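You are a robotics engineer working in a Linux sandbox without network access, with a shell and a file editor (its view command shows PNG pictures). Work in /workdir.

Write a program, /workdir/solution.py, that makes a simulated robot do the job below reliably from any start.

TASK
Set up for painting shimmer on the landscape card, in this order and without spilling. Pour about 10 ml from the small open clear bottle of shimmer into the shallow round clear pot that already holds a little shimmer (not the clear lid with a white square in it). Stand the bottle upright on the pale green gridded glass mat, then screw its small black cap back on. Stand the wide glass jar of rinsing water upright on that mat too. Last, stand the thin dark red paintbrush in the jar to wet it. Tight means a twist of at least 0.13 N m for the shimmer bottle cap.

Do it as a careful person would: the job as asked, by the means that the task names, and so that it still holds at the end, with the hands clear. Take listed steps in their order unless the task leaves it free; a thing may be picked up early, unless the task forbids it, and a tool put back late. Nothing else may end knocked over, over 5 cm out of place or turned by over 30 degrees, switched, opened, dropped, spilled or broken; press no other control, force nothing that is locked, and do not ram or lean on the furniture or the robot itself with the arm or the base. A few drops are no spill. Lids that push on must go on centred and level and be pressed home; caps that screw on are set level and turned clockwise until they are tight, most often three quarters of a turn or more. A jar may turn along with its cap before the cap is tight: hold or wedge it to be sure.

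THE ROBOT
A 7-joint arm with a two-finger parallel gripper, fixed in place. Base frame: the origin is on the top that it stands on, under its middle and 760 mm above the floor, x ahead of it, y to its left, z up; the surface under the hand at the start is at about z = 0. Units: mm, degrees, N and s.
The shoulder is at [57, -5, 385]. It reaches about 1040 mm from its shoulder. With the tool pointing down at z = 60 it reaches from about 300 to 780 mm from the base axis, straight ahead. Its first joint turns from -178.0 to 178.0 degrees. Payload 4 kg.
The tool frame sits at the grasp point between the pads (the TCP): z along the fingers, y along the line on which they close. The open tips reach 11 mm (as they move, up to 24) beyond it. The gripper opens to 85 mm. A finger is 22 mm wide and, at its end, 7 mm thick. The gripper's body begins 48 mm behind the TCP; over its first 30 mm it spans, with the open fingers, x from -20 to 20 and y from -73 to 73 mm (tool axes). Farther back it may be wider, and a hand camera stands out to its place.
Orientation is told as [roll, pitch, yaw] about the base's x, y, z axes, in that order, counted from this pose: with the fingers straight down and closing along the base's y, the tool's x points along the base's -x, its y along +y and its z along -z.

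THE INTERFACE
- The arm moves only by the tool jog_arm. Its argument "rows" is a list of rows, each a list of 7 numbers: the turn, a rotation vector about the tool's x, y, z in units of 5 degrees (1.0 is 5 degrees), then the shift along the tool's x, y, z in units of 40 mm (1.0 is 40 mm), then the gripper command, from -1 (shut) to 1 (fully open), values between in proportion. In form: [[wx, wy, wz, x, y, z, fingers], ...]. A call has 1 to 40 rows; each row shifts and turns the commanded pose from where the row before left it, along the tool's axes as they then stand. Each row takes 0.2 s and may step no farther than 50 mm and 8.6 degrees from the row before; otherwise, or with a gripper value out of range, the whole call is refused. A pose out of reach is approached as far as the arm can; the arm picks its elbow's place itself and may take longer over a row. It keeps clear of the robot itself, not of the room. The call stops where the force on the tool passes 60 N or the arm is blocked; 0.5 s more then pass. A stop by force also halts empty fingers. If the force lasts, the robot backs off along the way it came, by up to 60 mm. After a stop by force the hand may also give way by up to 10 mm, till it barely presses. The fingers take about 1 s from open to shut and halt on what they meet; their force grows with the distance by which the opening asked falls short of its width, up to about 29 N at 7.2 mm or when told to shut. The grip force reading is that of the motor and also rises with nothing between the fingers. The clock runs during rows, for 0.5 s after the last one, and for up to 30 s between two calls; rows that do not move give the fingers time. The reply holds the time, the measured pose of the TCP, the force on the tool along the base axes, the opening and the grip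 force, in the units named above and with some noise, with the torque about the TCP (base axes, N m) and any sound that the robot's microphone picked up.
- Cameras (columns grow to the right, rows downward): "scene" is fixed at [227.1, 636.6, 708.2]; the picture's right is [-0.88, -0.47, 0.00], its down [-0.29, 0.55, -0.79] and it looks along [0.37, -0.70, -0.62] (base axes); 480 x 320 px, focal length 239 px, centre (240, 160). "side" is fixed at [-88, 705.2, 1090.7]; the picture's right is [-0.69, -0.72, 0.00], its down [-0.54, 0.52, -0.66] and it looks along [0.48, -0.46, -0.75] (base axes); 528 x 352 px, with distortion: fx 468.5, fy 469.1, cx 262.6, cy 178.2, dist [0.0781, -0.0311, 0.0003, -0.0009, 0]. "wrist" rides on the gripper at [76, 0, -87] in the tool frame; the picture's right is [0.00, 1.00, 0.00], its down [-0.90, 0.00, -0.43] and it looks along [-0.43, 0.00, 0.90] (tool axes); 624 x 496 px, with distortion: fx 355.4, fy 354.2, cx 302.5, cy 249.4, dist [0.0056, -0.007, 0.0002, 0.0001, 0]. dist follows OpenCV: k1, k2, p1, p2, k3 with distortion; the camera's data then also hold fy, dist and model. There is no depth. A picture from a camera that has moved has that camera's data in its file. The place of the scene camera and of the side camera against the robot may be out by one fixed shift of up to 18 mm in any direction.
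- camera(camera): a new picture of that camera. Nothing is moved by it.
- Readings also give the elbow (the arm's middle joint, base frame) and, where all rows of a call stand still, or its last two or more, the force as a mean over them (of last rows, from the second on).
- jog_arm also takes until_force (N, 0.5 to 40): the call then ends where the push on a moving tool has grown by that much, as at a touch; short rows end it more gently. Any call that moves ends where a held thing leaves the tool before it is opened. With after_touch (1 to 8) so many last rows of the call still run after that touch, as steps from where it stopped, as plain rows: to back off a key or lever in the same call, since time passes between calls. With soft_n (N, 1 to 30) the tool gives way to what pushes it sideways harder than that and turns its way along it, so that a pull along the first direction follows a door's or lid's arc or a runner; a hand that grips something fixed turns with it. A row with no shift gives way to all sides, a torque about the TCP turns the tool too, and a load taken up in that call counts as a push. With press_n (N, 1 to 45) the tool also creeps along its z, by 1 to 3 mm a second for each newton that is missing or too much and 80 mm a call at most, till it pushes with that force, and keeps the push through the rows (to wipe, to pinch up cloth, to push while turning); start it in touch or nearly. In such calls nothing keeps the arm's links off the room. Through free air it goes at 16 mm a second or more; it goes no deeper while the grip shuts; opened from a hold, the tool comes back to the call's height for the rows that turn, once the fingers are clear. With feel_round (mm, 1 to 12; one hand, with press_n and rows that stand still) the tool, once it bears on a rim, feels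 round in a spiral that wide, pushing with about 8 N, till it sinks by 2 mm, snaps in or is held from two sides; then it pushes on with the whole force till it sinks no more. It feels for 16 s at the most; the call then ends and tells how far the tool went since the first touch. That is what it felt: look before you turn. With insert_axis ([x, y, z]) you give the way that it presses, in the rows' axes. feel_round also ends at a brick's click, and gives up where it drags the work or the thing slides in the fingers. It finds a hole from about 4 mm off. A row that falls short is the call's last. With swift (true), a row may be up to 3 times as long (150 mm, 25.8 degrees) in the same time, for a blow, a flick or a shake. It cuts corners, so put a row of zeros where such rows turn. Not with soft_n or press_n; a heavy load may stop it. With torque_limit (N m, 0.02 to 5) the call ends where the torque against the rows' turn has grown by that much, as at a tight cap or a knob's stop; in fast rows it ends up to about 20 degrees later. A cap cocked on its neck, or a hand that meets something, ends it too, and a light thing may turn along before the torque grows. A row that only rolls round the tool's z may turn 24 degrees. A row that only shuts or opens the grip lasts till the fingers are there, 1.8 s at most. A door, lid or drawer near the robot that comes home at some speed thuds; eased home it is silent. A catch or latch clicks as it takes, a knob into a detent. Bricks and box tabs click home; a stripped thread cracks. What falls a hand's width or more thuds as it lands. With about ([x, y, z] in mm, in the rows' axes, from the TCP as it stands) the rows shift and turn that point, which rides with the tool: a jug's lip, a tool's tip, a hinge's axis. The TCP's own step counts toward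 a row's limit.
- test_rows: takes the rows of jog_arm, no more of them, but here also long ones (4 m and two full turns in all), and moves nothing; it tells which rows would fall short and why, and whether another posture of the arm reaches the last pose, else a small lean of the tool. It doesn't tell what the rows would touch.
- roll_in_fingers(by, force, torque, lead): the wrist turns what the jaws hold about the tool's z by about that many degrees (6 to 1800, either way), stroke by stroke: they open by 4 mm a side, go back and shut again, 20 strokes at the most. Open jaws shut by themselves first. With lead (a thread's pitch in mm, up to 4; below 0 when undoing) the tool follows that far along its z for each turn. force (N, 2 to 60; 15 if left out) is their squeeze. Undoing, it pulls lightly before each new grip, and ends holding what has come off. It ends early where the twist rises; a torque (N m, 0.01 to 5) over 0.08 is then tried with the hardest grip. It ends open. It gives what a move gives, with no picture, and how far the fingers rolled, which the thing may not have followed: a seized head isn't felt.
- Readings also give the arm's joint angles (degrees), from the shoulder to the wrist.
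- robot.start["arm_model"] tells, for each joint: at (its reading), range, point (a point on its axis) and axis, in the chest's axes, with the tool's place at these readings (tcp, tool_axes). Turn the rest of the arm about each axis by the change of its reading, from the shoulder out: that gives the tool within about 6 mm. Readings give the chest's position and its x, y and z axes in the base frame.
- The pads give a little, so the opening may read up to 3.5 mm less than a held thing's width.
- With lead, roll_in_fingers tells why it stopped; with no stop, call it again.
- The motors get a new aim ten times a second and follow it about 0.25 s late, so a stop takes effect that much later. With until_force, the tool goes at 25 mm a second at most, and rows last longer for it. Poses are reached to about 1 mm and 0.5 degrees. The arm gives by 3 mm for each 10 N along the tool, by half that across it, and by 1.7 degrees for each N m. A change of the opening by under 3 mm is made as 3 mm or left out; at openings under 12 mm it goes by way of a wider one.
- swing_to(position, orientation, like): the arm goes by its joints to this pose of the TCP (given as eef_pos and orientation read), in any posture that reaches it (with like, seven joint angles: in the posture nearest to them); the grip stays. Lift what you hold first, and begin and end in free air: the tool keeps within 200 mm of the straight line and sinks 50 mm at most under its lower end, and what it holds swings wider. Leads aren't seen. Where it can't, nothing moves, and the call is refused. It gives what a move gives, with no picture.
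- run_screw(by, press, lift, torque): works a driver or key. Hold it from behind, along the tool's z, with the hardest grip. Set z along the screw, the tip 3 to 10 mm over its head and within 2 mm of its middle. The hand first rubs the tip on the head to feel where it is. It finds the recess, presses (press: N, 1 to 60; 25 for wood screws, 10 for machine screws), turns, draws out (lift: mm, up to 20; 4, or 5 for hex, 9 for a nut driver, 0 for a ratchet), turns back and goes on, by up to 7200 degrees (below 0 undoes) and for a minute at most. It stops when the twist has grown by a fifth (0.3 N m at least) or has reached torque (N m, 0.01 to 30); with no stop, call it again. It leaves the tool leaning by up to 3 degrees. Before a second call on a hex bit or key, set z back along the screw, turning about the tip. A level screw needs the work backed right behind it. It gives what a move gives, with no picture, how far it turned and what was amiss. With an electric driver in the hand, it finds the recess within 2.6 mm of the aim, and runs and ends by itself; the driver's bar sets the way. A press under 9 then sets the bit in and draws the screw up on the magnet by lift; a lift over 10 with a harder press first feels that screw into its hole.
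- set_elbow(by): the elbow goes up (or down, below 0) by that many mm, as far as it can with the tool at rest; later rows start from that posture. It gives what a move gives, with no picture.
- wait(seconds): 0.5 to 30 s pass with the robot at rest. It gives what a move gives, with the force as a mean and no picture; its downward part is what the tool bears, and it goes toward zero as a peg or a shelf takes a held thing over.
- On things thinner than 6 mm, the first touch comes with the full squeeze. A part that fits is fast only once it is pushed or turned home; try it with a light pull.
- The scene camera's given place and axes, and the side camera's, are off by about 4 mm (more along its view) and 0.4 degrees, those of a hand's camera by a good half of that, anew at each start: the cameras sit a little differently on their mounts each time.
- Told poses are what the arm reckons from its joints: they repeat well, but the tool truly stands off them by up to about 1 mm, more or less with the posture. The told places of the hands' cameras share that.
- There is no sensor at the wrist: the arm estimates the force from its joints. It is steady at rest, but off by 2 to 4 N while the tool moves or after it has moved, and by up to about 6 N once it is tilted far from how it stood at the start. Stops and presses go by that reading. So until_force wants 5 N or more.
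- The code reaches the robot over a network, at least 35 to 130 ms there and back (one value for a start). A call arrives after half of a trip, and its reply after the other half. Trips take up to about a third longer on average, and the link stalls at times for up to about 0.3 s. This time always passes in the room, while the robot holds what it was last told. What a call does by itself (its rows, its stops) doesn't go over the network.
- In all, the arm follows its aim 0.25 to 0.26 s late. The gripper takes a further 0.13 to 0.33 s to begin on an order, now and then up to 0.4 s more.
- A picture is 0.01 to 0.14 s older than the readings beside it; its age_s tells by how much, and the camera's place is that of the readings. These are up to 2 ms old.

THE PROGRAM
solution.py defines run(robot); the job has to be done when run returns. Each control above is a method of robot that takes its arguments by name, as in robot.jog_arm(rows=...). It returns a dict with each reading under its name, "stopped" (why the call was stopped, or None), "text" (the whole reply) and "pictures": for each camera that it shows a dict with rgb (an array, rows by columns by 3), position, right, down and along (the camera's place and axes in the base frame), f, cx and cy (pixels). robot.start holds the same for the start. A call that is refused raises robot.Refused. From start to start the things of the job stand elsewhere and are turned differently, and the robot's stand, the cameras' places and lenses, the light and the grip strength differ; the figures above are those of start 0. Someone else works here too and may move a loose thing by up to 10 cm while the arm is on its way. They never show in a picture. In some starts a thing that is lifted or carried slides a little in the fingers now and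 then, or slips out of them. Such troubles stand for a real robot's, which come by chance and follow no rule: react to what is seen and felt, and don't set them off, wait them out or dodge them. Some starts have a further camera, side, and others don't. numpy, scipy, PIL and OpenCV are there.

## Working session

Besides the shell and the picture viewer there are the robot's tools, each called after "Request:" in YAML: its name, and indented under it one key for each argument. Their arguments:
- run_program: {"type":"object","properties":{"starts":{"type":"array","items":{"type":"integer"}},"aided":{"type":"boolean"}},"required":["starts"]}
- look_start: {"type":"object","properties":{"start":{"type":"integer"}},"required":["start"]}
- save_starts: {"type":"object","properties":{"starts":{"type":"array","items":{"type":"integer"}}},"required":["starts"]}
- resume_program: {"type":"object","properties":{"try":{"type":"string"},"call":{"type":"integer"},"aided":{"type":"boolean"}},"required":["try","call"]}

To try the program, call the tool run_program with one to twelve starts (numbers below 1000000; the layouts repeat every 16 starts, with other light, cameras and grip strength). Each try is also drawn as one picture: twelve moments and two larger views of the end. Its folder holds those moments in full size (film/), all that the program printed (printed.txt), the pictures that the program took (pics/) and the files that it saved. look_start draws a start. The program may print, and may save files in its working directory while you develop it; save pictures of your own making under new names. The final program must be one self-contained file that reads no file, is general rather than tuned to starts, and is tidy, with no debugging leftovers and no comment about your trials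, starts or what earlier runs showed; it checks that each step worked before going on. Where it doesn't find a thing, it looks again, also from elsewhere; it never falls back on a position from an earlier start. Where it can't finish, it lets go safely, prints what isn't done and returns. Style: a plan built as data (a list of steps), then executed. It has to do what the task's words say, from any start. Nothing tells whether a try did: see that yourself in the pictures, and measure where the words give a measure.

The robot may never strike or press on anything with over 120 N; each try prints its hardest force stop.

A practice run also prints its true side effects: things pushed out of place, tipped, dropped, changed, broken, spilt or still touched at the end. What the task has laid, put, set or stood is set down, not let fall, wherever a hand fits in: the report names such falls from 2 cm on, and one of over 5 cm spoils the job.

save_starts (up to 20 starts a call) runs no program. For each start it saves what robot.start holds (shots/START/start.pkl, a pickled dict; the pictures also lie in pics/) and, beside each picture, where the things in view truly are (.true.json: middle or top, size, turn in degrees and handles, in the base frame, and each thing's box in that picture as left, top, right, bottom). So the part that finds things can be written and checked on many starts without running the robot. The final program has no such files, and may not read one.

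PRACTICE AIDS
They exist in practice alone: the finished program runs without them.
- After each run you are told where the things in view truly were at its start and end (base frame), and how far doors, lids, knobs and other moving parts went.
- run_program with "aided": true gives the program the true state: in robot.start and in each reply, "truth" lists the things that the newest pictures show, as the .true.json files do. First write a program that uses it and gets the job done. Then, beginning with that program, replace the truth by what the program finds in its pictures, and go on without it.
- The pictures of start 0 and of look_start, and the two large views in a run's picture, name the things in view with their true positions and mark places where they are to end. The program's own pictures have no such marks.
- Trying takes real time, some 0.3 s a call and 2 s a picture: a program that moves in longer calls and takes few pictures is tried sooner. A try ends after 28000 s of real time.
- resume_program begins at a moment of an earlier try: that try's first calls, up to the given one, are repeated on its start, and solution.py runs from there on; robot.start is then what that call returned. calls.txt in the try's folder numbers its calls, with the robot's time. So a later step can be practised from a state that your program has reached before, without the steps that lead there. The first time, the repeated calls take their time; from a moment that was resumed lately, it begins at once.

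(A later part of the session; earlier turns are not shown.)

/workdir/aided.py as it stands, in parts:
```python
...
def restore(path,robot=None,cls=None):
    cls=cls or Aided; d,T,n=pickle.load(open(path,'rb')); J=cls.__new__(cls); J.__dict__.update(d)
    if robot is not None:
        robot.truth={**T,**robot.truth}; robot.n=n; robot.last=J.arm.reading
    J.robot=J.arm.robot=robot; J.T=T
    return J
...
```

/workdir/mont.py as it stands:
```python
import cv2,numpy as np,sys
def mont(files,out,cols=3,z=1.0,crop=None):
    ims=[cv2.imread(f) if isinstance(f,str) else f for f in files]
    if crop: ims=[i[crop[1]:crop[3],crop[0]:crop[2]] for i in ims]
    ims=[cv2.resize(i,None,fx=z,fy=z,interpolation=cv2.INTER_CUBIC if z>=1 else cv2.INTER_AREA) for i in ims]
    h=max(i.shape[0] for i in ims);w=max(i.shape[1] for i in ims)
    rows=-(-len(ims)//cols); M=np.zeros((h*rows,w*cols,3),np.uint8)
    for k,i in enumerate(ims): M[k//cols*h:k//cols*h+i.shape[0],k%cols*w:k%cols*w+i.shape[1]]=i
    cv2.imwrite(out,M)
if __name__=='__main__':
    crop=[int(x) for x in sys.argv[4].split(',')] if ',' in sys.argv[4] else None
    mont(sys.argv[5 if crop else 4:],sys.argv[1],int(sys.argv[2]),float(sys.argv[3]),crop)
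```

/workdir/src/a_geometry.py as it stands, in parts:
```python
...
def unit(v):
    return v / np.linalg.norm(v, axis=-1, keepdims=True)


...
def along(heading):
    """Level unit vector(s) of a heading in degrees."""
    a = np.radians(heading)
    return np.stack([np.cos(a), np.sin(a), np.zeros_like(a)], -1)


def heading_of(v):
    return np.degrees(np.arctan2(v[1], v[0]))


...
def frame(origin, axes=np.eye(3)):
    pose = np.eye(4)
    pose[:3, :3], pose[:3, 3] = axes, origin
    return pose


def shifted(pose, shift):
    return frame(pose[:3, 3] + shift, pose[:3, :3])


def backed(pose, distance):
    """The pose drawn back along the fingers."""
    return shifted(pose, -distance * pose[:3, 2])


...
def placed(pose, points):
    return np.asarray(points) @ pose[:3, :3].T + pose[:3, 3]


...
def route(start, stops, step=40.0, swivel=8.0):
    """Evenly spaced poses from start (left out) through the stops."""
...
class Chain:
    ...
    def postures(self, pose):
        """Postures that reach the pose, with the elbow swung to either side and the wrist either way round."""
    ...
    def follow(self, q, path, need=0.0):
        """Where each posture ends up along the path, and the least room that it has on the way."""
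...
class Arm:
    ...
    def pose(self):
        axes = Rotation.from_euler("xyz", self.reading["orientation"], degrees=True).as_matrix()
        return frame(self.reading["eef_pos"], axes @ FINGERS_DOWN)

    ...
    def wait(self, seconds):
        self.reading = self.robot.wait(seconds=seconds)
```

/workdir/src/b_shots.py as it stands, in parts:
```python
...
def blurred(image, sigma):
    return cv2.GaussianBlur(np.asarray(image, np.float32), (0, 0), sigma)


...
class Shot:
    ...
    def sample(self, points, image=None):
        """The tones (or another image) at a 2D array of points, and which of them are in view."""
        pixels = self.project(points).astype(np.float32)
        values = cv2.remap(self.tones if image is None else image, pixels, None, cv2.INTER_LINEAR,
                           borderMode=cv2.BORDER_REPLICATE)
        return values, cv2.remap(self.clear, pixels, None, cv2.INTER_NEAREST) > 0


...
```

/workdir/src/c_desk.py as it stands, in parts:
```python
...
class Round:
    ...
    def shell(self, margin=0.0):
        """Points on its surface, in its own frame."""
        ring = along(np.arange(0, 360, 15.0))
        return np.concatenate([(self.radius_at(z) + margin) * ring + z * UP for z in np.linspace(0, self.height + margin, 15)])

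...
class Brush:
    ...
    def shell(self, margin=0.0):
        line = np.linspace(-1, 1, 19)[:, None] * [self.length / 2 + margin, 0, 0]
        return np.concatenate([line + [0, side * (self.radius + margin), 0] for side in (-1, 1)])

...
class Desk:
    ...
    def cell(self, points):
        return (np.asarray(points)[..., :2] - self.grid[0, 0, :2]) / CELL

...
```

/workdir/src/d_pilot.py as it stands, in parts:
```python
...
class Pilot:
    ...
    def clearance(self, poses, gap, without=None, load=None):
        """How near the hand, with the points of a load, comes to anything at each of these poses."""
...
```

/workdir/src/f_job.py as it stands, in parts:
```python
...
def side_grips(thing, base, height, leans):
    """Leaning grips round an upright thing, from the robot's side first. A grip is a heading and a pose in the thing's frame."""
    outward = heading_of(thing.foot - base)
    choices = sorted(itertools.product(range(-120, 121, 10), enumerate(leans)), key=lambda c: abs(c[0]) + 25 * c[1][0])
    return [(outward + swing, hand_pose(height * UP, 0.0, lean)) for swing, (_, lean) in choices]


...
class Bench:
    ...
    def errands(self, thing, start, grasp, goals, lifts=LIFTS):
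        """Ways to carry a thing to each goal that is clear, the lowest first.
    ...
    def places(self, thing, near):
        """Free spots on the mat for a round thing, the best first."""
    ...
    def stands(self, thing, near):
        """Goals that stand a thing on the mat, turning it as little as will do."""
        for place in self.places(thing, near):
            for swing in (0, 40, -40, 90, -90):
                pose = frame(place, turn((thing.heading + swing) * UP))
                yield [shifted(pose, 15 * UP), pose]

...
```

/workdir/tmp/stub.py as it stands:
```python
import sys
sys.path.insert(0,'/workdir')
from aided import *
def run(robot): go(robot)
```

```bash
cd /workdir; cp tmp/stub.py solution.py; cat t_map.py | head -40; cat > t_jarfail.py <<'E'
from aided import *
np.set_printoptions(precision=0,suppress=True,linewidth=200)
from mont import mont
ims=[]
for k in (0,3):
    J=restore(f'runs/025_start{k}/state_failed.pkl'); jar=J.jar
    print(k,'jar',jar.foot,'mat',J.desk.mat, 'base',J.desk.base,[ (t.name,t.foot) for t in J.pilot.things])
    print(' places',list(J.places(jar,jar.foot)))
    G=side_grips(jar,J.desk.base,53,(35,20,48,60))
    rows=[]
    for h,g in G:
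        jar.heading=h; hand=jar.pose@g
        ap=route(backed(hand,STANDOFF),[hand],12)
        rows.append((J.pilot.clearance(ap,85,jar).min(),h-heading_of(jar.foot-J.desk.base),np.degrees(np.arccos(-g[2,2])),len(J.arm.chain.postures(hand))))
    rows.sort(key=lambda r:-r[0]); print(np.array(rows[:14]).T)
    d=J.desk
    im=cv2.applyColorMap(np.clip(d.heights*2.2,0,255).astype(np.uint8),cv2.COLORMAP_JET); im[d.heights==0]=(40,40,40); im[(d.inside>0)&(d.heights==0)]=(90,120,90); im[d.depth<0]=(0,0,0)
    im=cv2.resize(im,None,fx=3,fy=3,interpolation=cv2.INTER_NEAREST)
    for t in J.pilot.things:
        if t.foot is not None: cv2.circle(im,tuple((d.cell(t.foot)*3+1).astype(int).tolist()),int(t.radius/4*3),(255,255,255),1)
    for p in J.places(jar,jar.foot): cv2.circle(im,tuple((d.cell(p)*3+1).astype(int).tolist()),int(35/4*3),(0,255,255),1)
    cv2.circle(im,tuple((d.cell(d.base)*3+1).astype(int).tolist()),20,(255,0,255),2)
    ims.append(im[::-1][120:900,120:900].copy())
mont(ims,'tmp/m.png',2)
E
python t_jarfail.py
```

```text
from aided import *
from mont import mont
ims=[]
for k in sys.argv[1].split(','):
    J=restore(f'runs/021_start{k}/state_stand_bottle.pkl'); d=J.desk
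    im=cv2.applyColorMap(np.clip(d.heights*2.2,0,255).astype(np.uint8),cv2.COLORMAP_TURBO); im[d.depth<=0]=80; im[(np.abs(d.inside)<3)]=255
    for t in J.pilot.things: cv2.circle(im,tuple(d.cell(t.foot).astype(int).tolist()),int(t.radius/4)+1,(0,0,255),1)
    cv2.circle(im,tuple(d.cell(d.base).astype(int).tolist()),10,(255,255,255),1)
    ims.append(cv2.resize(im[::-1][20:320,20:320],None,fx=1.5,fy=1.5,interpolation=cv2.INTER_NEAREST))
mont(ims,'tmp/m.png',3)
0 jar [632. 446.   0.] mat Mat(centre=array([370., 110.,   5.]), heading=np.float64(46.0)) base [60.  0.  0.] [('shimmer bottle', array([387., 245.,   5.])), ('cap', None), ('shimmer pot', array([464., 206.,   5.])), ('rinsing jar', array([632., 446.,   0.])), ('red paintbrush', array([279., 144.,   5.]))]
 places [array([534., 114.,   5.]), array([510.,  70.,   5.]), array([410., -26.,   5.]), array([306.,   6.,   5.]), array([270.,  42.,   5.])]
[[ 10.   7.   2.   0.  -6.  -6.  -9. -10. -10. -12. -13. -13. -18. -18.]
 [ 10.   0.  20. -10.   0.  10.  20.  30.  30. -10. -20. -20.  40. -30.]
 [ 60.  60.  60.  60.  48.  48.  48.  48.  60.  48.  48.  60.  48.  60.]
 [ 30.  30.  30.  30.  30.  30.  30.  30.  30.  30.  30.  30.  30.  30.]]
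3 jar [306. 742.   0.] mat Mat(centre=array([380., 340.,   5.]), heading=np.float64(0.0)) base [60.  0.  0.] [('shimmer bottle', array([419., 472.,   5.])), ('cap', None), ('shimmer pot', array([508., 459.,   5.])), ('rinsing jar', array([306., 742.,   0.])), ('red paintbrush', array([291., 411.,   5.]))]
 places [array([356., 272.,   5.]), array([392., 236.,   5.]), array([340., 224.,   5.]), array([296., 248.,   5.]), array([444., 236.,   5.])]
[[ 16.  10.  10.   9.   8.   8.   6.   6.   4.   0.  -2.  -2.  -2.  -2.]
 [ 40.  30.  30.  40.  50.  50.  20.  20.  60.  60.   0. -10.  10. -20.]
 [ 60.  48.  60.  48.  48.  60.  48.  60.  60.  48.  48.  48.  48.  48.]
 [ 30.  30.  30.  30.  30.  30.  30.  30.  30.  30.  30.  30.  30.  30.]]
```

View /workdir/tmp/m.png

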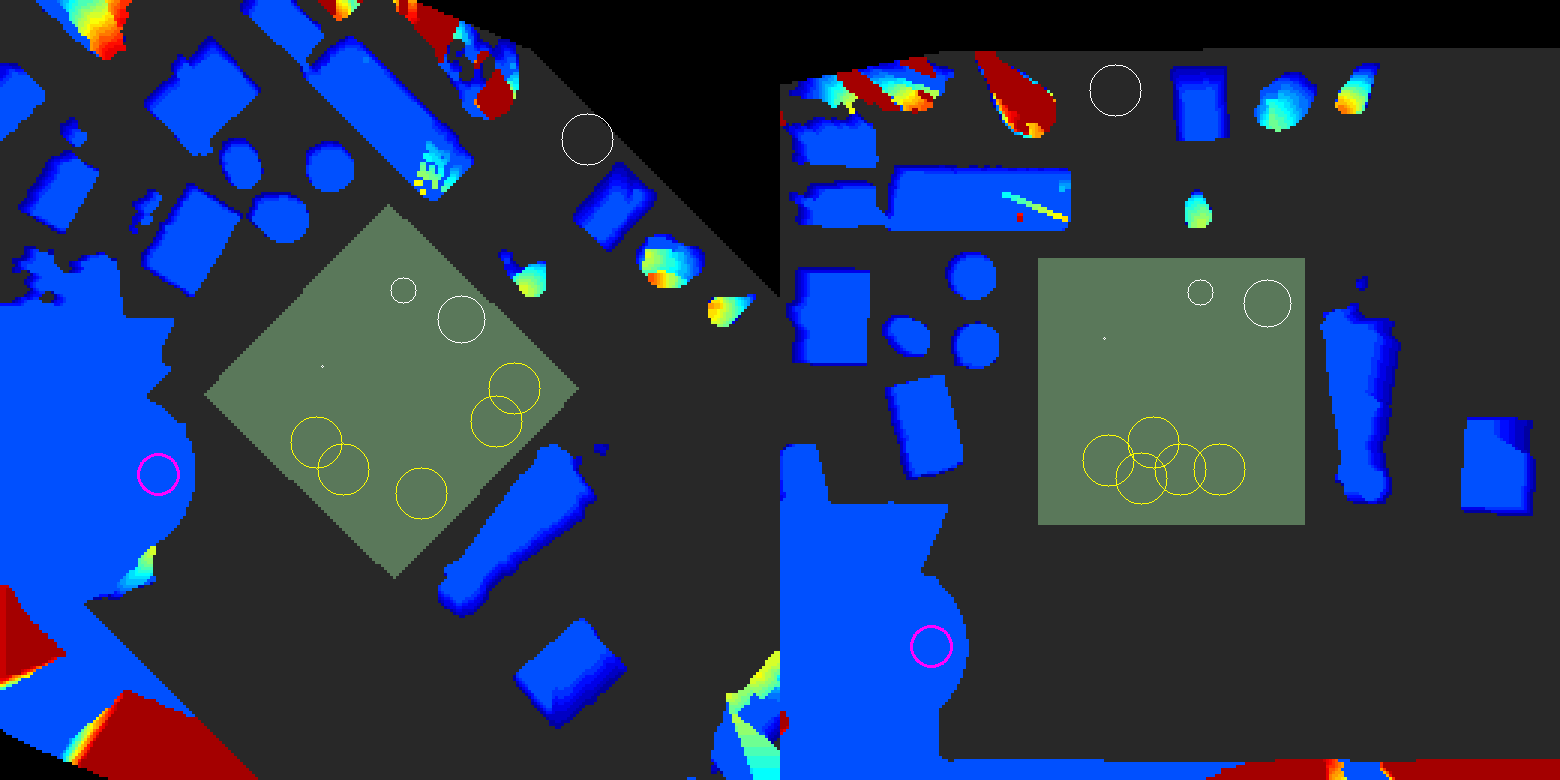

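```bash
cd /workdir; cat > t_jarfail.py <<'E'
from aided import *
np.set_printoptions(precision=0,suppress=True,linewidth=200)
for k in (0,3):
    J=restore(f'runs/025_start{k}/state_failed.pkl'); jar=J.jar; chain=J.arm.chain
    G=side_grips(jar,J.desk.base,53,(35,20,48,60))
    for h,g in G:
        jar.heading=h; hand=jar.pose@g
        ap=route(backed(hand,STANDOFF),[hand],12)
        c=J.pilot.clearance(ap,85,jar).min()
        if c<4: continue
        t0=time.time()
        E=list(itertools.islice(J.errands(jar,hand,np.linalg.inv(g),J.stands(jar,jar.foot),LIFTS),12))
        w=J.pilot.way(backed(hand,STANDOFF))
        P=chain.postures(backed(hand,STANDOFF))
        paths=[np.concatenate([ap[3::3],route(hand,way+goal)]) for way,goal in E]
        rooms=np.max([chain.follow(P,p,-90)[1] for p in paths],0) if paths else None
        print(k,round(h),round(np.degrees(np.arccos(-g[2,2]))),'clear',round(c),'errands',len(E),'way',w and len(w[1]),'room',None if rooms is None else np.sort(rooms)[::-1][:4],round(time.time()-t0),'s', 'load', J.pilot.clearance([shifted(hand,20*UP)],70,jar,placed(np.linalg.inv(g),jar.shell())))
E
python t_jarfail.py
```

```text
0 38 60 clear 7 errands 0 way 0 room None 6 s load [-18.]
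0 48 60 clear 10 errands 0 way 0 room None 6 s load [-18.]
3 92 48 clear 6 errands 3 way 0 room [-2. -4. -4. -5.] 2 s load [8.]
3 102 48 clear 10 errands 1 way 0 room [ -9. -10. -10. -11.] 2 s load [8.]
3 112 48 clear 9 errands 3 way 0 room [3. 2. 2. 1.] 3 s load [4.]
3 92 60 clear 6 errands 0 way 0 room None 2 s load [8.]
3 122 48 clear 8 errands 1 way 0 room [-13. -18. -18. -19.] 2 s load [4.]
3 102 60 clear 10 errands 0 way 0 room None 2 s load [8.]
3 112 60 clear 16 errands 1 way 0 room [-1. -2. -2. -3.] 3 s load [8.]
3 122 60 clear 8 errands 0 way 0 room None 3 s load [4.]
3 132 60 clear 4 errands 0 way 0 room None 3 s load [0.]
```

```bash
cd /workdir; grep -rh "test_rows" runs/*/log.txt runs/*/printed.txt 2>/dev/null | cut -c1-400 | head -8; grep -n "body" runs/025_start4/log.txt runs/025_start5/log.txt | cut -c1-420 | head -5; cat t_body.py | head -30
```

```text
runs/025_start4/log.txt:229:#179 jog_arm  18 t 455.6 [103.8, 379.9, 194.8] [-11.2, 42.7, -159.6] F [2.0, 1.0, 2.1] M [-0.13, 0.13, -0.13] gap 85.2 0.0 q [86, 44, -43, 136, -88, -71, 0] out of reach, approached as far as the arm can: row 16 (row 16: the arm would meet the robot's body; short by 12.0 mm and 7.0 degrees)
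runs/025_start4/log.txt:234:#183 jog_arm  18 t 465.0 [102.1, 379.8, 194.4] [-10.3, 43.4, -158.4] F [2.0, 0.9, 1.8] M [-0.34, 0.06, -0.14] gap 85.2 0.0 q [88, 44, -42, 136, -88, -72, 0] out of reach, approached as far as the arm can: row 16 (row 16: the arm would meet the robot's body; short by 12.0 mm and 7.0 degrees)
runs/025_start4/log.txt:239:#187 jog_arm  18 t 474.4 [102.3, 379.6, 194.4] [-10.1, 42.7, -158.4] F [1.9, 0.9, 1.2] M [-0.29, 0.12, -0.1] gap 85.2 0.2 q [88, 43, -41, 136, -88, -70, 1] out of reach, approached as far as the arm can: row 16 (row 16: the arm would meet the robot's body; short by 12.0 mm and 7.0 degrees)
runs/025_start4/log.txt:244:#191 jog_arm  18 t 483.7 [103.7, 381.1, 194.3] [-11.3, 42.9, -159.8] F [1.4, 1.0, 0.6] M [-0.36, 0.08, -0.06] gap 85.2 0.0 q [89, 43, -39, 136, -88, -69, 0] out of reach, approached as far as the arm can: row 16 (row 16: the arm would meet the robot's body; short by 12.0 mm and 8.0 degrees)
runs/025_start4/log.txt:249:#195 jog_arm  18 t 493.1 [104.0, 379.5, 195.7] [-11.0, 42.5, -159.6] F [0.9, 1.9, 1.2] M [-0.21, -0.01, -0.43] gap 85.2 0.2 q [89, 42, -38, 136, -88, -67, 0] out of reach, approached as far as the arm can: row 16 (row 16: the arm would meet the robot's body; short by 12.0 mm and 8.0 degrees)
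from aided import *
import re
np.set_printoptions(precision=0,suppress=True,linewidth=200)
J=restore('runs/025_start4/state_survey.pkl'); ch=J.arm.chain
print(ch.points,ch.limits.T)
for q in ([86,44,-43,136,-88,-71,0],[91,10,13,105,-16,73,-56]):
    sp,tcp,p,ax=ch.forward(np.array([q],float)); print('elbow',p[0,3],'wrist',p[0,5],'tcp',tcp[0],'z',sp[0][:,2].round(2)*100,'x',sp[0][:,0]*100)
# all postures reached
Q=[]
for f in glob.glob('runs/02[015]*/log.txt'):
    for l in open(f):
        m=re.search(r' q \[([^\]]*)\]',l)
        if m and 'body' not in l: Q.append([float(x) for x in m.group(1).split(',')])
Q=np.unique(np.array(Q),axis=0); sp,tcp,p,ax=ch.forward(Q); w=p[:,5]; r=apart(w,ch.foot)
print(len(Q))
for i in np.argsort(r)[:25]: print(Q[i],'wrist',w[i],round(r[i]),'elbow',p[i,3])
print()
for i in np.argsort(Q[:,1])[:10]: print(Q[i],'wrist',w[i],round(r[i]),'elbow',p[i,3])
```

```bash
cd /workdir; tail -32 runs/025_start4/log.txt | cut -c1-260; tail -5 runs/025_start4/calls.txt
```

```text
#171 jog_arm  8 t 438.5 [221.7, 492.8, 154.2] [-0.9, 76.0, -138.8] F [2.0, 2.4, 1.3] M [-0.4, -0.18, -0.22] gap 4.3 38.7 q [88, 73, -17, 128, -53, -100, -6]
#172 jog_arm  10 t 441.1 [241.4, 509.9, 126.6] [-0.8, 63.1, -139.0] F [2.1, 0.3, 2.3] M [-0.42, 0.12, -0.03] gap 4.3 39.0 q [80, 66, -19, 125, -48, -82, 4]
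#173 jog_arm  1 t 442.5 [241.5, 509.9, 126.6] [-0.8, 63.2, -139.1] F [2.4, 0.4, 2.0] M [-0.35, 0.15, -0.01] gap 22.1 0.0 q [80, 66, -19, 125, -48, -82, 4] mean force: [2.35, 0.39, 2.06]
#174 jog_arm  1 t 443.7 [241.5, 509.9, 126.6] [-0.8, 63.2, -139.1] F [2.4, 0.3, 1.9] M [-0.33, 0.15, -0.01] gap 30.0 0.1 q [80, 66, -19, 125, -48, -82, 4] mean force: [2.39, 0.39, 1.97]
#175 jog_arm  6 t 445.5 [185.1, 459.6, 165.0] [-0.9, 63.1, -139.1] F [3.0, 0.5, 0.9] M [-0.3, -0.18, -0.19] gap 30.0 0.1 q [87, 62, -25, 134, -60, -89, -1]
#176 jog_arm  1 t 447.3 [186.4, 459.5, 164.7] [-0.9, 63.2, -139.1] F [2.7, 0.8, 0.4] M [-0.4, -0.22, -0.11] gap 85.2 0.1 q [87, 62, -25, 134, -60, -89, -1] mean force: [2.84, 0.63, 0.7]
#177 jog_arm  19 t 451.7 [263.0, 405.6, 254.5] [0.1, -25.1, 114.9] F [1.2, -0.9, 0.2] M [0.04, -0.18, -0.01] gap 85.2 0.0 q [4, 46, -70, 112, -142, -38, 26]
#178 camera wrist wet_brush:close_views
#179 jog_arm  18 t 455.6 [103.8, 379.9, 194.8] [-11.2, 42.7, -159.6] F [2.0, 1.0, 2.1] M [-0.13, 0.13, -0.13] gap 85.2 0.0 q [86, 44, -43, 136, -88, -71, 0] out of reach, approached as far as the arm can: row 16 (row 16: the arm would meet the robot's body; sh
Setback: the arm did not get through (out of reach).
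#180 wait {'seconds': 1} 0 t 457.3 [103.8, 379.9, 194.7] [-11.3, 42.7, -159.7] F [2.0, 0.9, 2.0] M [-0.11, 0.12, -0.12] gap 85.2 0.0 q [86, 44, -43, 136, -88, -71, 0] mean force: [2.06, 0.89, 2.05]
#181 jog_arm  16 t 461.1 [263.3, 405.6, 254.2] [0.0, -25.2, 114.5] F [0.7, -1.6, 1.5] M [-0.16, -0.34, -0.15] gap 85.2 0.1 q [4, 45, -69, 112, -143, -37, 26]
#182 camera wrist wet_brush:close_views
#183 jog_arm  18 t 465.0 [102.1, 379.8, 194.4] [-10.3, 43.4, -158.4] F [2.0, 0.9, 1.8] M [-0.34, 0.06, -0.14] gap 85.2 0.0 q [88, 44, -42, 136, -88, -72, 0] out of reach, approached as far as the arm can: row 16 (row 16: the arm would meet the robot's body; sh
Setback: the arm did not get through (out of reach).
#184 wait {'seconds': 1} 0 t 466.6 [102.2, 379.9, 194.5] [-10.4, 43.4, -158.6] F [1.9, 0.9, 1.8] M [-0.35, 0.06, -0.13] gap 85.2 0.0 q [88, 44, -42, 136, -88, -71, 0] mean force: [1.92, 0.91, 1.84]
#185 jog_arm  16 t 470.4 [263.3, 405.2, 253.2] [0.3, -25.2, 114.7] F [1.1, 0.0, 1.9] M [-0.24, -0.05, 0.12] gap 85.2 0.1 q [5, 45, -68, 112, -145, -36, 29]
#186 camera wrist wet_brush:close_views
#187 jog_arm  18 t 474.4 [102.3, 379.6, 194.4] [-10.1, 42.7, -158.4] F [1.9, 0.9, 1.2] M [-0.29, 0.12, -0.1] gap 85.2 0.2 q [88, 43, -41, 136, -88, -70, 1] out of reach, approached as far as the arm can: row 16 (row 16: the arm would meet the robot's body; sho
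Setback: the arm did not get through (out of reach).
#188 wait {'seconds': 1} 0 t 476.0 [102.4, 379.7, 194.6] [-10.2, 42.6, -158.5] F [1.9, 0.9, 1.3] M [-0.29, 0.13, -0.1] gap 85.2 0.0 q [88, 43, -41, 136, -88, -70, 1] mean force: [1.93, 0.92, 1.26]
#189 jog_arm  16 t 479.8 [263.0, 405.5, 254.7] [-0.4, -25.3, 114.8] F [1.6, -0.5, 1.7] M [-0.21, -0.12, 0.04] gap 85.2 0.0 q [5, 43, -67, 112, -146, -35, 30]
#190 camera wrist wet_brush:close_views
#191 jog_arm  18 t 483.7 [103.7, 381.1, 194.3] [-11.3, 42.9, -159.8] F [1.4, 1.0, 0.6] M [-0.36, 0.08, -0.06] gap 85.2 0.0 q [89, 43, -39, 136, -88, -69, 0] out of reach, approached as far as the arm can: row 16 (row 16: the arm would meet the robot's body; sh
Setback: the arm did not get through (out of reach).
#192 wait {'seconds': 1} 0 t 485.4 [103.9, 381.1, 194.5] [-11.3, 42.8, -159.9] F [1.4, 1.0, 0.6] M [-0.35, 0.08, -0.05] gap 85.2 0.1 q [89, 43, -39, 136, -88, -69, 0] mean force: [1.39, 0.97, 0.58]
#193 jog_arm  16 t 489.2 [262.7, 405.1, 254.8] [-0.1, -25.2, 114.6] F [1.0, -0.3, 1.6] M [-0.13, -0.21, -0.03] gap 85.2 0.0 q [5, 43, -66, 112, -148, -35, 31]
#194 camera wrist wet_brush:close_views
#195 jog_arm  18 t 493.1 [104.0, 379.5, 195.7] [-11.0, 42.5, -159.6] F [0.9, 1.9, 1.2] M [-0.21, -0.01, -0.43] gap 85.2 0.2 q [89, 42, -38, 136, -88, -67, 0] out of reach, approached as far as the arm can: row 16 (row 16: the arm would meet the robot's body; s
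Setback: the arm did not get through (out of reach).
#196 wait {'seconds': 1} 0 t 494.8 [104.0, 379.6, 195.8] [-11.0, 42.4, -159.7] F [0.9, 2.0, 1.2] M [-0.22, -0.01, -0.44] gap 85.2 0.1 q [89, 42, -38, 136, -88, -67, 0] mean force: [0.94, 1.9, 1.19]
survey #24 72s; pour #60 174s; stand_bottle #60 0s; seat_cap #91 50s; screw_cap #131 70s; stand_jar #153 156s; Setback: the arm did not get through (out of reach).; Setback: the arm did not get through (out of reach).; Setback: the arm did not get through (out
192 485.4 s wait
193 489.2 s jog_arm
194 489.3 s camera
195 493.1 s jog_arm
196 494.8 s wait
```

```bash
cd /workdir; cat > solution.py <<'E'
import sys; sys.path.insert(0,'/workdir')
from aided import *
def run(robot):
    arm=Arm.__new__(Arm); arm.robot=robot
    arm.reading=robot.wait(seconds=0.5); arm.opening=85; arm.aim=arm.pose
    def P(p,o): return frame(p,Rotation.from_euler('xyz',o,degrees=True).as_matrix()@FINGERS_DOWN)
    goal=P([90,380,190],[-12,48,-163])
    for path in (route(arm.aim,[goal]),[goal],route(arm.aim,[shifted(arm.aim,[0,0,50])]),[shifted(arm.aim,[900,0,50])]):
        t0=time.time()
        try:
            r=robot.test_rows(rows=arm.rows(path)); print(len(path),round(time.time()-t0,1),{k:v for k,v in r.items() if k!='pictures'})
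        except robot.Refused as e: print('REF',e)
E
```

```text
(no output)
```

Request:
resume_program:
  try: "025_start4"
  call: 178

```text
start 4: the program ran to its end; ended at 453 s after 5 calls; force stops 0; side effects: none; picture: runs/028_start4/film.png
truly, at the start (base frame, mm): shimmer bottle middle [578.0, 170.0, 37.0], turned 7.0 degrees; clear shimmer pot middle [379.0, 509.0, 15.0], turned -153.0 degrees; glass craft mat middle [290.0, 467.0, 3.0], turned -90.0 degrees; rinsing jar middle [574.0, 527.0, 37.0], turned -142.0 degrees; fine red paintbrush middle [317.0, 598.0, 7.0], turned 176.0 degrees; purple heat tool plug middle [738.0, 65.0, 110.0], turned -90.0 degrees; clamp lamp plug middle [738.0, -50.0, 110.0], turned -90.0 degrees; bead jar lid middle [675.0, 230.0, 44.0], turned -90.0 degrees; purple heat tool cord middle [491.0, -127.0, 6.0]; bead jar middle [675.0, 230.0, 23.0], turned -90.0 degrees; small glaze swatch middle [434.0, 214.0, 3.0], turned -62.0 degrees; clear pot lid middle [435.0, 217.0, 5.0], turned 136.0 degrees; clamp lamp cord middle [687.0, -131.0, 14.0]; purple heat tool middle [352.0, -150.0, 28.0], turned 180.0 degrees
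truly, at the end (base frame, mm): shimmer bottle middle [428.0, 435.0, 42.0], turned -165.0 degrees; clear shimmer pot middle [379.0, 509.0, 15.0], turned -153.0 degrees; glass craft mat middle [290.0, 467.0, 3.0], turned -90.0 degrees; rinsing jar middle [222.0, 493.0, 42.0], turned -142.0 degrees; fine red paintbrush middle [242.0, 509.0, 78.0], turned -139.0 degrees; shimmer bottle cap middle [428.0, 435.0, 75.0], turned 68.0 degrees; landscape card middle [298.0, 412.0, 7.0], turned -136.0 degrees; cloud stencil pack middle [272.0, 226.0, 4.0], turned -81.0 degrees; red rubber stamp strip middle [277.0, 206.0, 2.0], turned -99.0 degrees; white mixing cup middle [525.0, 435.0, 20.0], turned -90.0 degrees; clear pot lid middle [435.0, 217.0, 5.0], turned 136.0 degrees; small glaze swatch middle [434.0, 214.0, 3.0], turned -62.0 degrees; ochre pastel lid middle [351.0, 727.0, 12.0], turned -4.0 degrees; ochre pastel pan middle [351.0, 727.0, 7.0], turned -4.0 degrees; peach pastel lid middle [442.0, 733.0, 12.0], turned 13.0 degrees; peach pastel pan middle [442.0, 733.0, 7.0], turned 13.0 degrees
14 0.1 {'stopped': None, 'text': 'every row is in reach', 'every row is in reach': ''}
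1 0.1 {'stopped': None, 'text': 'every row is in reach', 'every row is in reach': ''}
2 0.1 {'stopped': None, 'text': 'every row is in reach', 'every row is in reach': ''}
1 0.3 {'stopped': None, 'text': 'would fall short: row 1 (row 1: joint 4 at its end (1 is at the shoulder); short by 500.0 mm and 0.0 degrees; no clear posture reaches the last pose from here)', 'would fall short': 'row 1 (row 1: joint 4 at its end (1 is at the shoulder); short by 500.0 mm and 0.0 degrees; no clear posture reaches the last pose from here)'}
```

View /workdir/runs/028_start4/film.png

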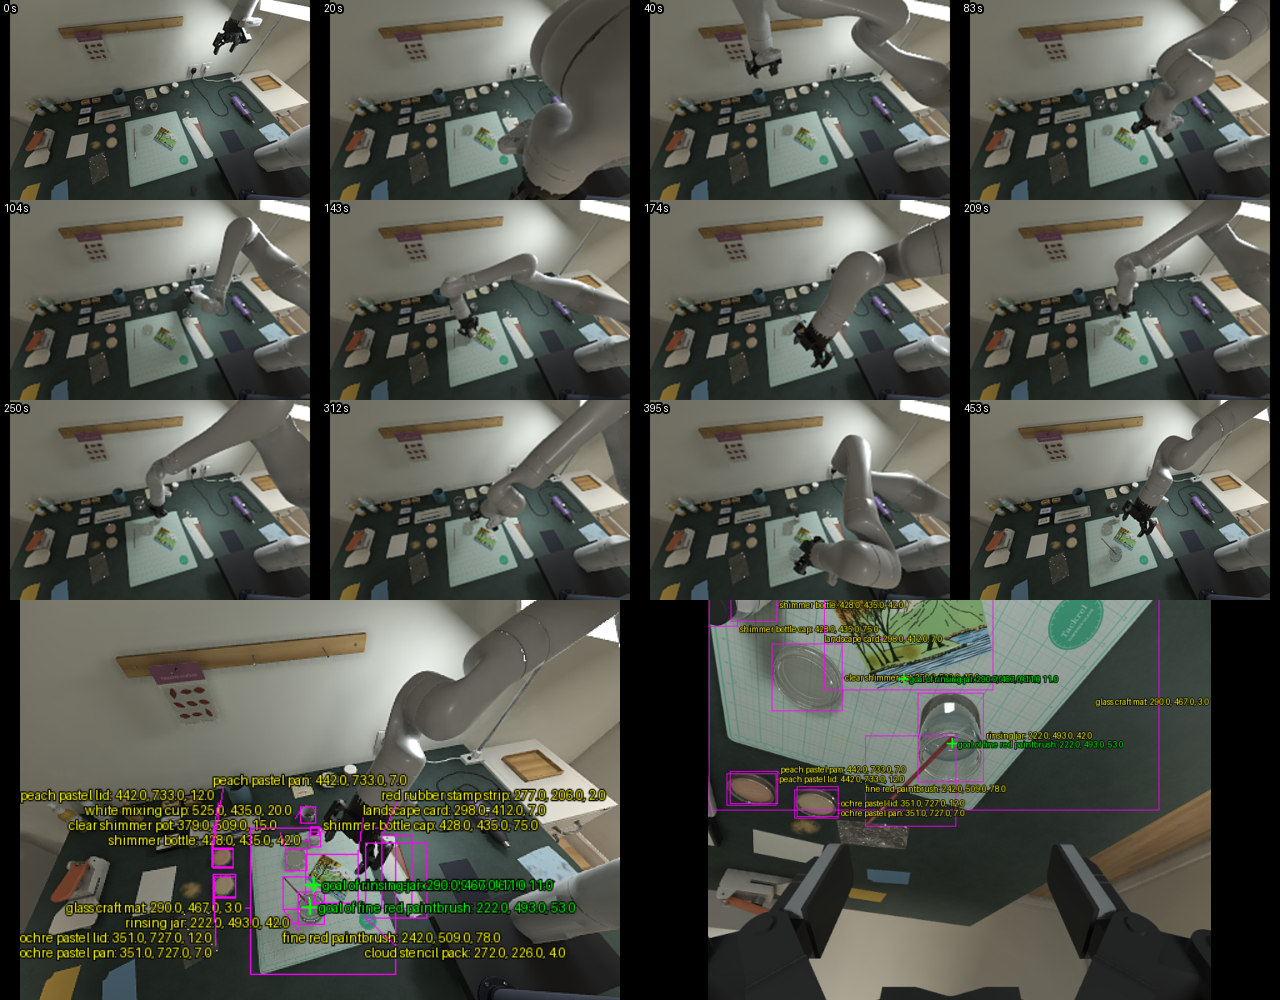

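```bash
cd /workdir; cat t_hold.py | head -30; grep -H "HELD" runs/025_start*/log.txt | grep -v cap | sed 's/runs.025_start//; s/.log.txt://' | awk '{printf "%s; ", $0} END{print ""}' | sed 's/HELD//g; s/shimmer //g; s/  */ /g' | cut -c1-2500
```

```text
from t_lev import *
def build():
    D=[]
    for run,ks in (('021',range(4,16)),('025',(0,1,2,3,4,5,6,7,10,11,12,14))):
        for k in ks:
            S=load(f'runs/{run}_start{k}')
            for s in S:
                if 30<s.reading['finger_gap']<40:
                    if run=='021' and not any(d[0].startswith(f'21/{k}/') for d in D): lean=np.degrees(np.arccos(-s.tool[2,2]))
                    if run=='025': lean=np.degrees(np.arccos(-s.tool[2,2]))
                    lean=min((45,55,63),key=lambda l:abs(l-lean))
                    pose=s.tool@np.linalg.inv(hand_pose(32*UP,0.,lean)); t=s.T['shimmer bottle']
                    off=placed(np.linalg.inv(pose),t['centre'])-37*UP
                    s.T=None; D.append((f'{run[1:]}/{k}/{s.n}',s,pose,off))
    pickle.dump(D,open('tmp/held.pkl','wb'))
if not os.path.exists('tmp/held.pkl'): build()
D=pickle.load(open('tmp/held.pkl','rb'))
if __name__=='__main__':
    ims=[]
    for name,s,pose,off in D[::5][:18]:
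        i=s.rgb[...,::-1].copy(); i=cv2.resize(i,None,fx=2,fy=2,interpolation=cv2.INTER_CUBIC)
        for r,z,c in ((9.2,74,(0,0,255)),(7.6,74,(0,255,0)),(9.2,61.5,(255,0,0)),(18.5,51.5,(255,0,255))):
            for p in s.project(placed(pose,r*along(np.arange(0,360,15.))+z*UP)): cv2.circle(i,(int(2*p[0]+1),int(2*p[1]+1)),1,c,-1)
        c=(2*s.project(placed(pose,58*UP))).astype(int); i=i[c[1]-165:c[1]+165,c[0]-150:c[0]+150].copy(); cv2.putText(i,name,(4,14),0,.5,(0,255,255)); ims.append(i)
    mont(ims,'tmp/m.png',6); print(len(D))
0 bottle [-0.7 -0.3 -0.1] 0 0; 0 bottle [0.9 0. 0. ] 0 0; 1 bottle [-0.3 -0.4 -0.4] 0 0; 1 bottle [-4. 0.2 -3.6] 3 0; 1 bottle [ 0.5 -0.1 0.1] 0 0; 1 bottle [-0.1 -0.5 -0.7] 0 0; 1 bottle [-0.7 0.1 0.1] 0 0; 10 bottle [ 0.5 -2.5 0.7] 1 0; 10 red paintbrush [-0.2 -0.1 -0. ] 1 0; 11 bottle [0.2 0. 0.5] 0 0; 11 red paintbrush [ 1. -0.5 0.4] 1 0; 12 bottle [-0.7 -0. 0.2] 0 0; 12 bottle [-1.1 0.4 -0.8] 0 0; 12 red paintbrush [1. 0.2 0.2] 1 0; 14 bottle [ 0. -0.2 -1. ] 1 0; 14 red paintbrush [ 0.6 -0.2 -0.5] 1 0; 2 bottle [-1. 0.3 -0. ] 0 0; 2 red paintbrush [ 1. 0.7 -0.1] 1 0; 3 bottle [-1. 0.2 -0.7] 0 0; 4 bottle [-0.6 0. -0.5] 0 0; 4 red paintbrush [ 1.9 -0.4 0. ] 1 0; 5 bottle [-0.8 -0.2 -0.5] 0 0; 5 red paintbrush [0. 0.3 0.5] 1 0; 6 bottle [ 0.2 0.3 -0.1] 0 0; 6 red paintbrush [ 1.4 -0.3 0.7] 1 0; 7 bottle [-6.4 0.1 -6.1] 2 0; 7 bottle [-0.3 -0.5 -0. ] 0 0; 7 red paintbrush [-0.2 0.1 -0. ] 0 0; 
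```

```bash
cd /workdir; cat > t_x.py <<'E'
from t_hold import *
np.set_printoptions(precision=0,suppress=True,linewidth=200)
for k in range(4,16):
    L=[d for d in D if d[0].startswith(f'21/{k}/')]
    print(k,' | '.join(f"t{s.reading['time']:.0f} a{np.degrees(np.arccos(min(1,p[2,2]))):.0f} {o[0]:.0f},{o[2]:.0f}" for n,s,p,o in L))
E
python t_x.py; grep -H "HELD" runs/025_start*/log.txt | grep cap | sed 's/runs.025_start//; s/.log.txt://; s/HELD//g; s/  */ /g' | awk '{k=$1; if(k!=p){printf "\n%s:",k; n=0}; p=k; if(n<3){$1="";$2=""; printf "%s;",$0}; n++}'; grep -l "slip\|thud" runs/02*/log.txt runs/02*/printed.txt
```

```text
4 t92 a0 -1,-0 | t100 a0 0,-0 | t102 a30 0,-1 | t104 a50 0,-1 | t112 a81 0,-1 | t122 a80 0,-0 | t128 a0 -0,-1
5 t78 a0 1,-0 | t88 a0 0,-0 | t90 a30 0,-0 | t92 a50 -0,-0 | t100 a81 -0,-0 | t111 a81 -1,-1 | t116 a0 -0,-1
6 t103 a0 1,0 | t112 a0 1,1 | t114 a30 1,0 | t117 a50 0,1 | t126 a82 0,0 | t136 a82 1,0 | t142 a0 1,-0
7 t80 a0 -0,-0 | t89 a0 0,-7 | t92 a30 -1,-7 | t93 a50 -0,-7 | t102 a83 -1,-7 | t112 a83 -1,-7 | t117 a0 -0,-7
8 t66 a0 0,0 | t76 a0 0,0 | t78 a30 1,-0 | t80 a50 1,1 | t87 a81 0,0 | t98 a81 0,0 | t103 a0 1,0
9 t72 a0 -0,-0 | t79 a0 -0,-1 | t82 a30 -1,-0 | t83 a50 -1,-0 | t91 a83 -1,0 | t102 a83 -1,0 | t107 a0 -0,-1
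10 t82 a0 1,1 | t92 a0 -0,0 | t95 a30 -1,-1 | t97 a50 1,-1 | t106 a86 1,-1 | t117 a86 1,-1 | t123 a0 -0,-0
11 t69 a0 -0,-0 | t78 a0 -0,-0 | t81 a30 1,-0 | t82 a50 -0,0 | t91 a86 0,0 | t102 a86 0,-0 | t108 a0 1,-0
12 t72 a0 -0,1 | t77 a0 -0,1 | t79 a30 -1,1 | t81 a50 -0,0 | t89 a84 -1,0 | t100 a84 -1,0 | t105 a0 -1,1
13 t89 a0 0,-0 | t97 a0 1,1 | t99 a30 1,-1 | t101 a50 2,-0 | t109 a86 2,-0 | t120 a85 2,-0 | t126 a0 0,0
14 t70 a0 1,-0 | t76 a0 1,0 | t78 a30 1,-0 | t80 a50 1,-0 | t87 a80 0,-1 | t98 a80 1,0 | t103 a0 0,-0
15 t94 a0 1,-0 | t103 a0 0,0 | t105 a30 -1,1 | t107 a50 -1,1 | t115 a84 -2,1 | t126 a84 -2,1 | t132 a1 0,-0
  [ 0.9 0.4 -0.4] 0 0;  [0.2 0.3 0. ] 0 0;  [ 0.1 0.6 -0.3] 0 0;
10:  [-0.2 -0.5 -1. ] 0 0;  [-0.5 -0.9 -0.6] 0 0;  [-0.9 -0.4 0.1] 0 0;
11:  [ 0.6 -0.1 0.4] 0 0;  [ 0.6 -0.3 0.3] 0 0;
12:  [-0.8 0.4 -0.4] 0 0;  [-1. -0.5 -0.3] 0 0;  [ 0.3 -0.1 -0.2] 0 0;
14:  [-0.3 -0.2 -0.2] 0 0;  [-0.1 -0.1 0. ] 0 0;  [ 0.8 -0.4 -0.1] 0 0;
2:  [-0.8 0. -2.5] 0 0;  [-1.2 0.1 -2.3] 0 0;  [-0.6 0.3 0.1] 0 1;
3:  [ 0.5 -0.1 -0.8] 0 0;  [-0.2 0.2 0.1] 0 0;  [ 0.4 -0.7 -0.2] 0 0;
4:  [-0.4 -0.2 0.3] 0 0;  [-0.8 -0.7 0.2] 0 0;  [ 0.1 -0.2 -0. ] 0 0;
5:  [-0.3 -0.5 -0.2] 0 0;  [-0.1 0.1 0.4] 0 0;
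6:  [-0. 0. -0.4] 0 0;  [-0.4 0.1 -0.2] 0 0;  [-0.5 0.1 -0.3] 0 0;
7:  [-0.8 0. 0.3] 0 0;  [-0.5 0.2 0.1] 0 0;  [-0.6 -0.1 -0.1] 0 0;
```

```bash
cd /workdir; cat > t_hold3.py <<'E'
from t_hold import *
np.set_printoptions(precision=2,suppress=True,linewidth=200)
slides=np.stack(np.meshgrid(np.arange(-12,12.1,0.5),[0.],np.arange(-24,12.1,1.0)),-1).reshape(-1,3)
def likes(before,after,grasp,span=120):
    ring=np.arange(6.5,12,0.15)[:,None,None]*along(180+np.linspace(-span,span,30))+74*UP
    def edges(shot,slides):
        points=placed(shot.tool@grasp,ring.reshape(-1,3)+slides[:,None])
        tones=shot.sample(points,blurred(shot.tones[...,0],0.8))[0].reshape(len(slides),*ring.shape[:2])
        e=np.tanh(np.abs(np.gradient(tones,axis=1))/0.03)
        return unit((e-e.mean(1,keepdims=True)).reshape(len(slides),-1)+1e-9)
    return edges(after,slides)@edges(before,np.zeros((1,3)))[0]
zone=lambda c:(np.abs(slides-c)<=[1.5,1,2.5]).all(1)
for k in range(4,16):
    L=[d for d in D if d[0].startswith(f'21/{k}/')]; ref=L[0]; grasp=np.linalg.inv(ref[1].tool)@ref[2]
    out=[]
    for name,s,pose,off in L[1:6]:
        t0=time.time(); like=likes(ref[1],s,grasp); true=(off-ref[3])*[1,0,1] if k==7 else np.zeros(3)
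        inside=like[zone(true)].max(); far=like[~zone(true)].max()
        tp=[like[zone(true+5*np.array([np.cos(a),0,np.sin(a)]))].max() for a in np.radians(np.arange(0,360,45))]
        b=slides[like.argmax()]
        out.append(f'{b[0]:4.1f},{b[2]:3.0f} {inside:.2f}/{far:.2f}/{max(tp):.2f}')
    print(k,' | '.join(out),round(time.time()-t0,1))
E
python t_hold3.py
```

```text
4  0.0,  0 0.63/0.49/0.49 |  0.0,  0 0.60/0.47/0.47 |  0.5, -1 0.61/0.48/0.48 |  0.0,  0 0.44/0.39/0.39 |  0.0,  0 0.52/0.46/0.43 0.2
5  0.0,  0 0.65/0.44/0.44 |  0.0,  0 0.51/0.44/0.44 |  0.0,  0 0.50/0.38/0.38 |  0.0,  0 0.42/0.36/0.36 |  0.5, -1 0.39/0.34/0.34 0.2
6  0.0,  0 0.60/0.44/0.44 |  0.0,  0 0.54/0.39/0.39 |  0.0,  0 0.46/0.37/0.35 | -0.5,  1 0.40/0.31/0.31 |  0.0,  0 0.45/0.33/0.33 0.2
7  0.0, -5 0.72/0.67/0.67 |  0.0, -5 0.67/0.63/0.63 |  2.0,-17 0.21/0.28/0.24 |  0.0, -6 0.59/0.51/0.51 |  0.0, -6 0.58/0.54/0.54 0.2
8  0.0,  0 0.59/0.35/0.35 |  0.0,  0 0.52/0.38/0.38 |  0.0,  0 0.54/0.41/0.41 |  0.5, -1 0.45/0.38/0.36 |  0.0,  0 0.49/0.36/0.36 0.3
9  0.0,  0 0.51/0.39/0.38 |  0.0,  0 0.47/0.39/0.37 |  0.0,  0 0.57/0.44/0.42 | -0.5,  2 0.44/0.39/0.39 |  2.0, -3 0.38/0.38/0.38 0.2
10  0.0,  0 0.50/0.32/0.29 |  0.0,  0 0.46/0.33/0.33 |  0.0,  0 0.49/0.32/0.26 | -3.0, 12 0.22/0.24/0.23 | -2.0, 12 0.20/0.26/0.21 0.2
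11  0.0,  0 0.57/0.43/0.43 |  0.0,  0 0.46/0.36/0.36 |  0.0,  0 0.51/0.37/0.37 |  0.0,  0 0.45/0.34/0.34 |  0.0,  0 0.44/0.37/0.37 0.2
12 -0.5,  0 0.65/0.46/0.46 | -0.5,  0 0.59/0.49/0.49 | -0.5,  0 0.58/0.49/0.49 | -0.5,  0 0.35/0.30/0.27 | -1.0,  2 0.43/0.40/0.33 0.2
13  0.0,  0 0.70/0.51/0.51 |  0.0,  0 0.69/0.51/0.51 |  0.0,  0 0.29/0.21/0.21 |  0.0,  0 0.26/0.22/0.22 |  0.0,  0 0.22/0.19/0.19 0.2
14  0.0,  0 0.53/0.41/0.38 |  0.0,  0 0.43/0.40/0.40 |  0.0,  0 0.51/0.41/0.41 |  0.0,  0 0.50/0.42/0.42 |  0.0,  0 0.50/0.40/0.38 0.2
15  0.0,  0 0.80/0.59/0.59 |  0.0,  0 0.76/0.58/0.58 |  0.0,  0 0.37/0.35/0.32 |  0.0,  2 0.47/0.44/0.44 |  0.0, -1 0.53/0.49/0.49 0.2
```

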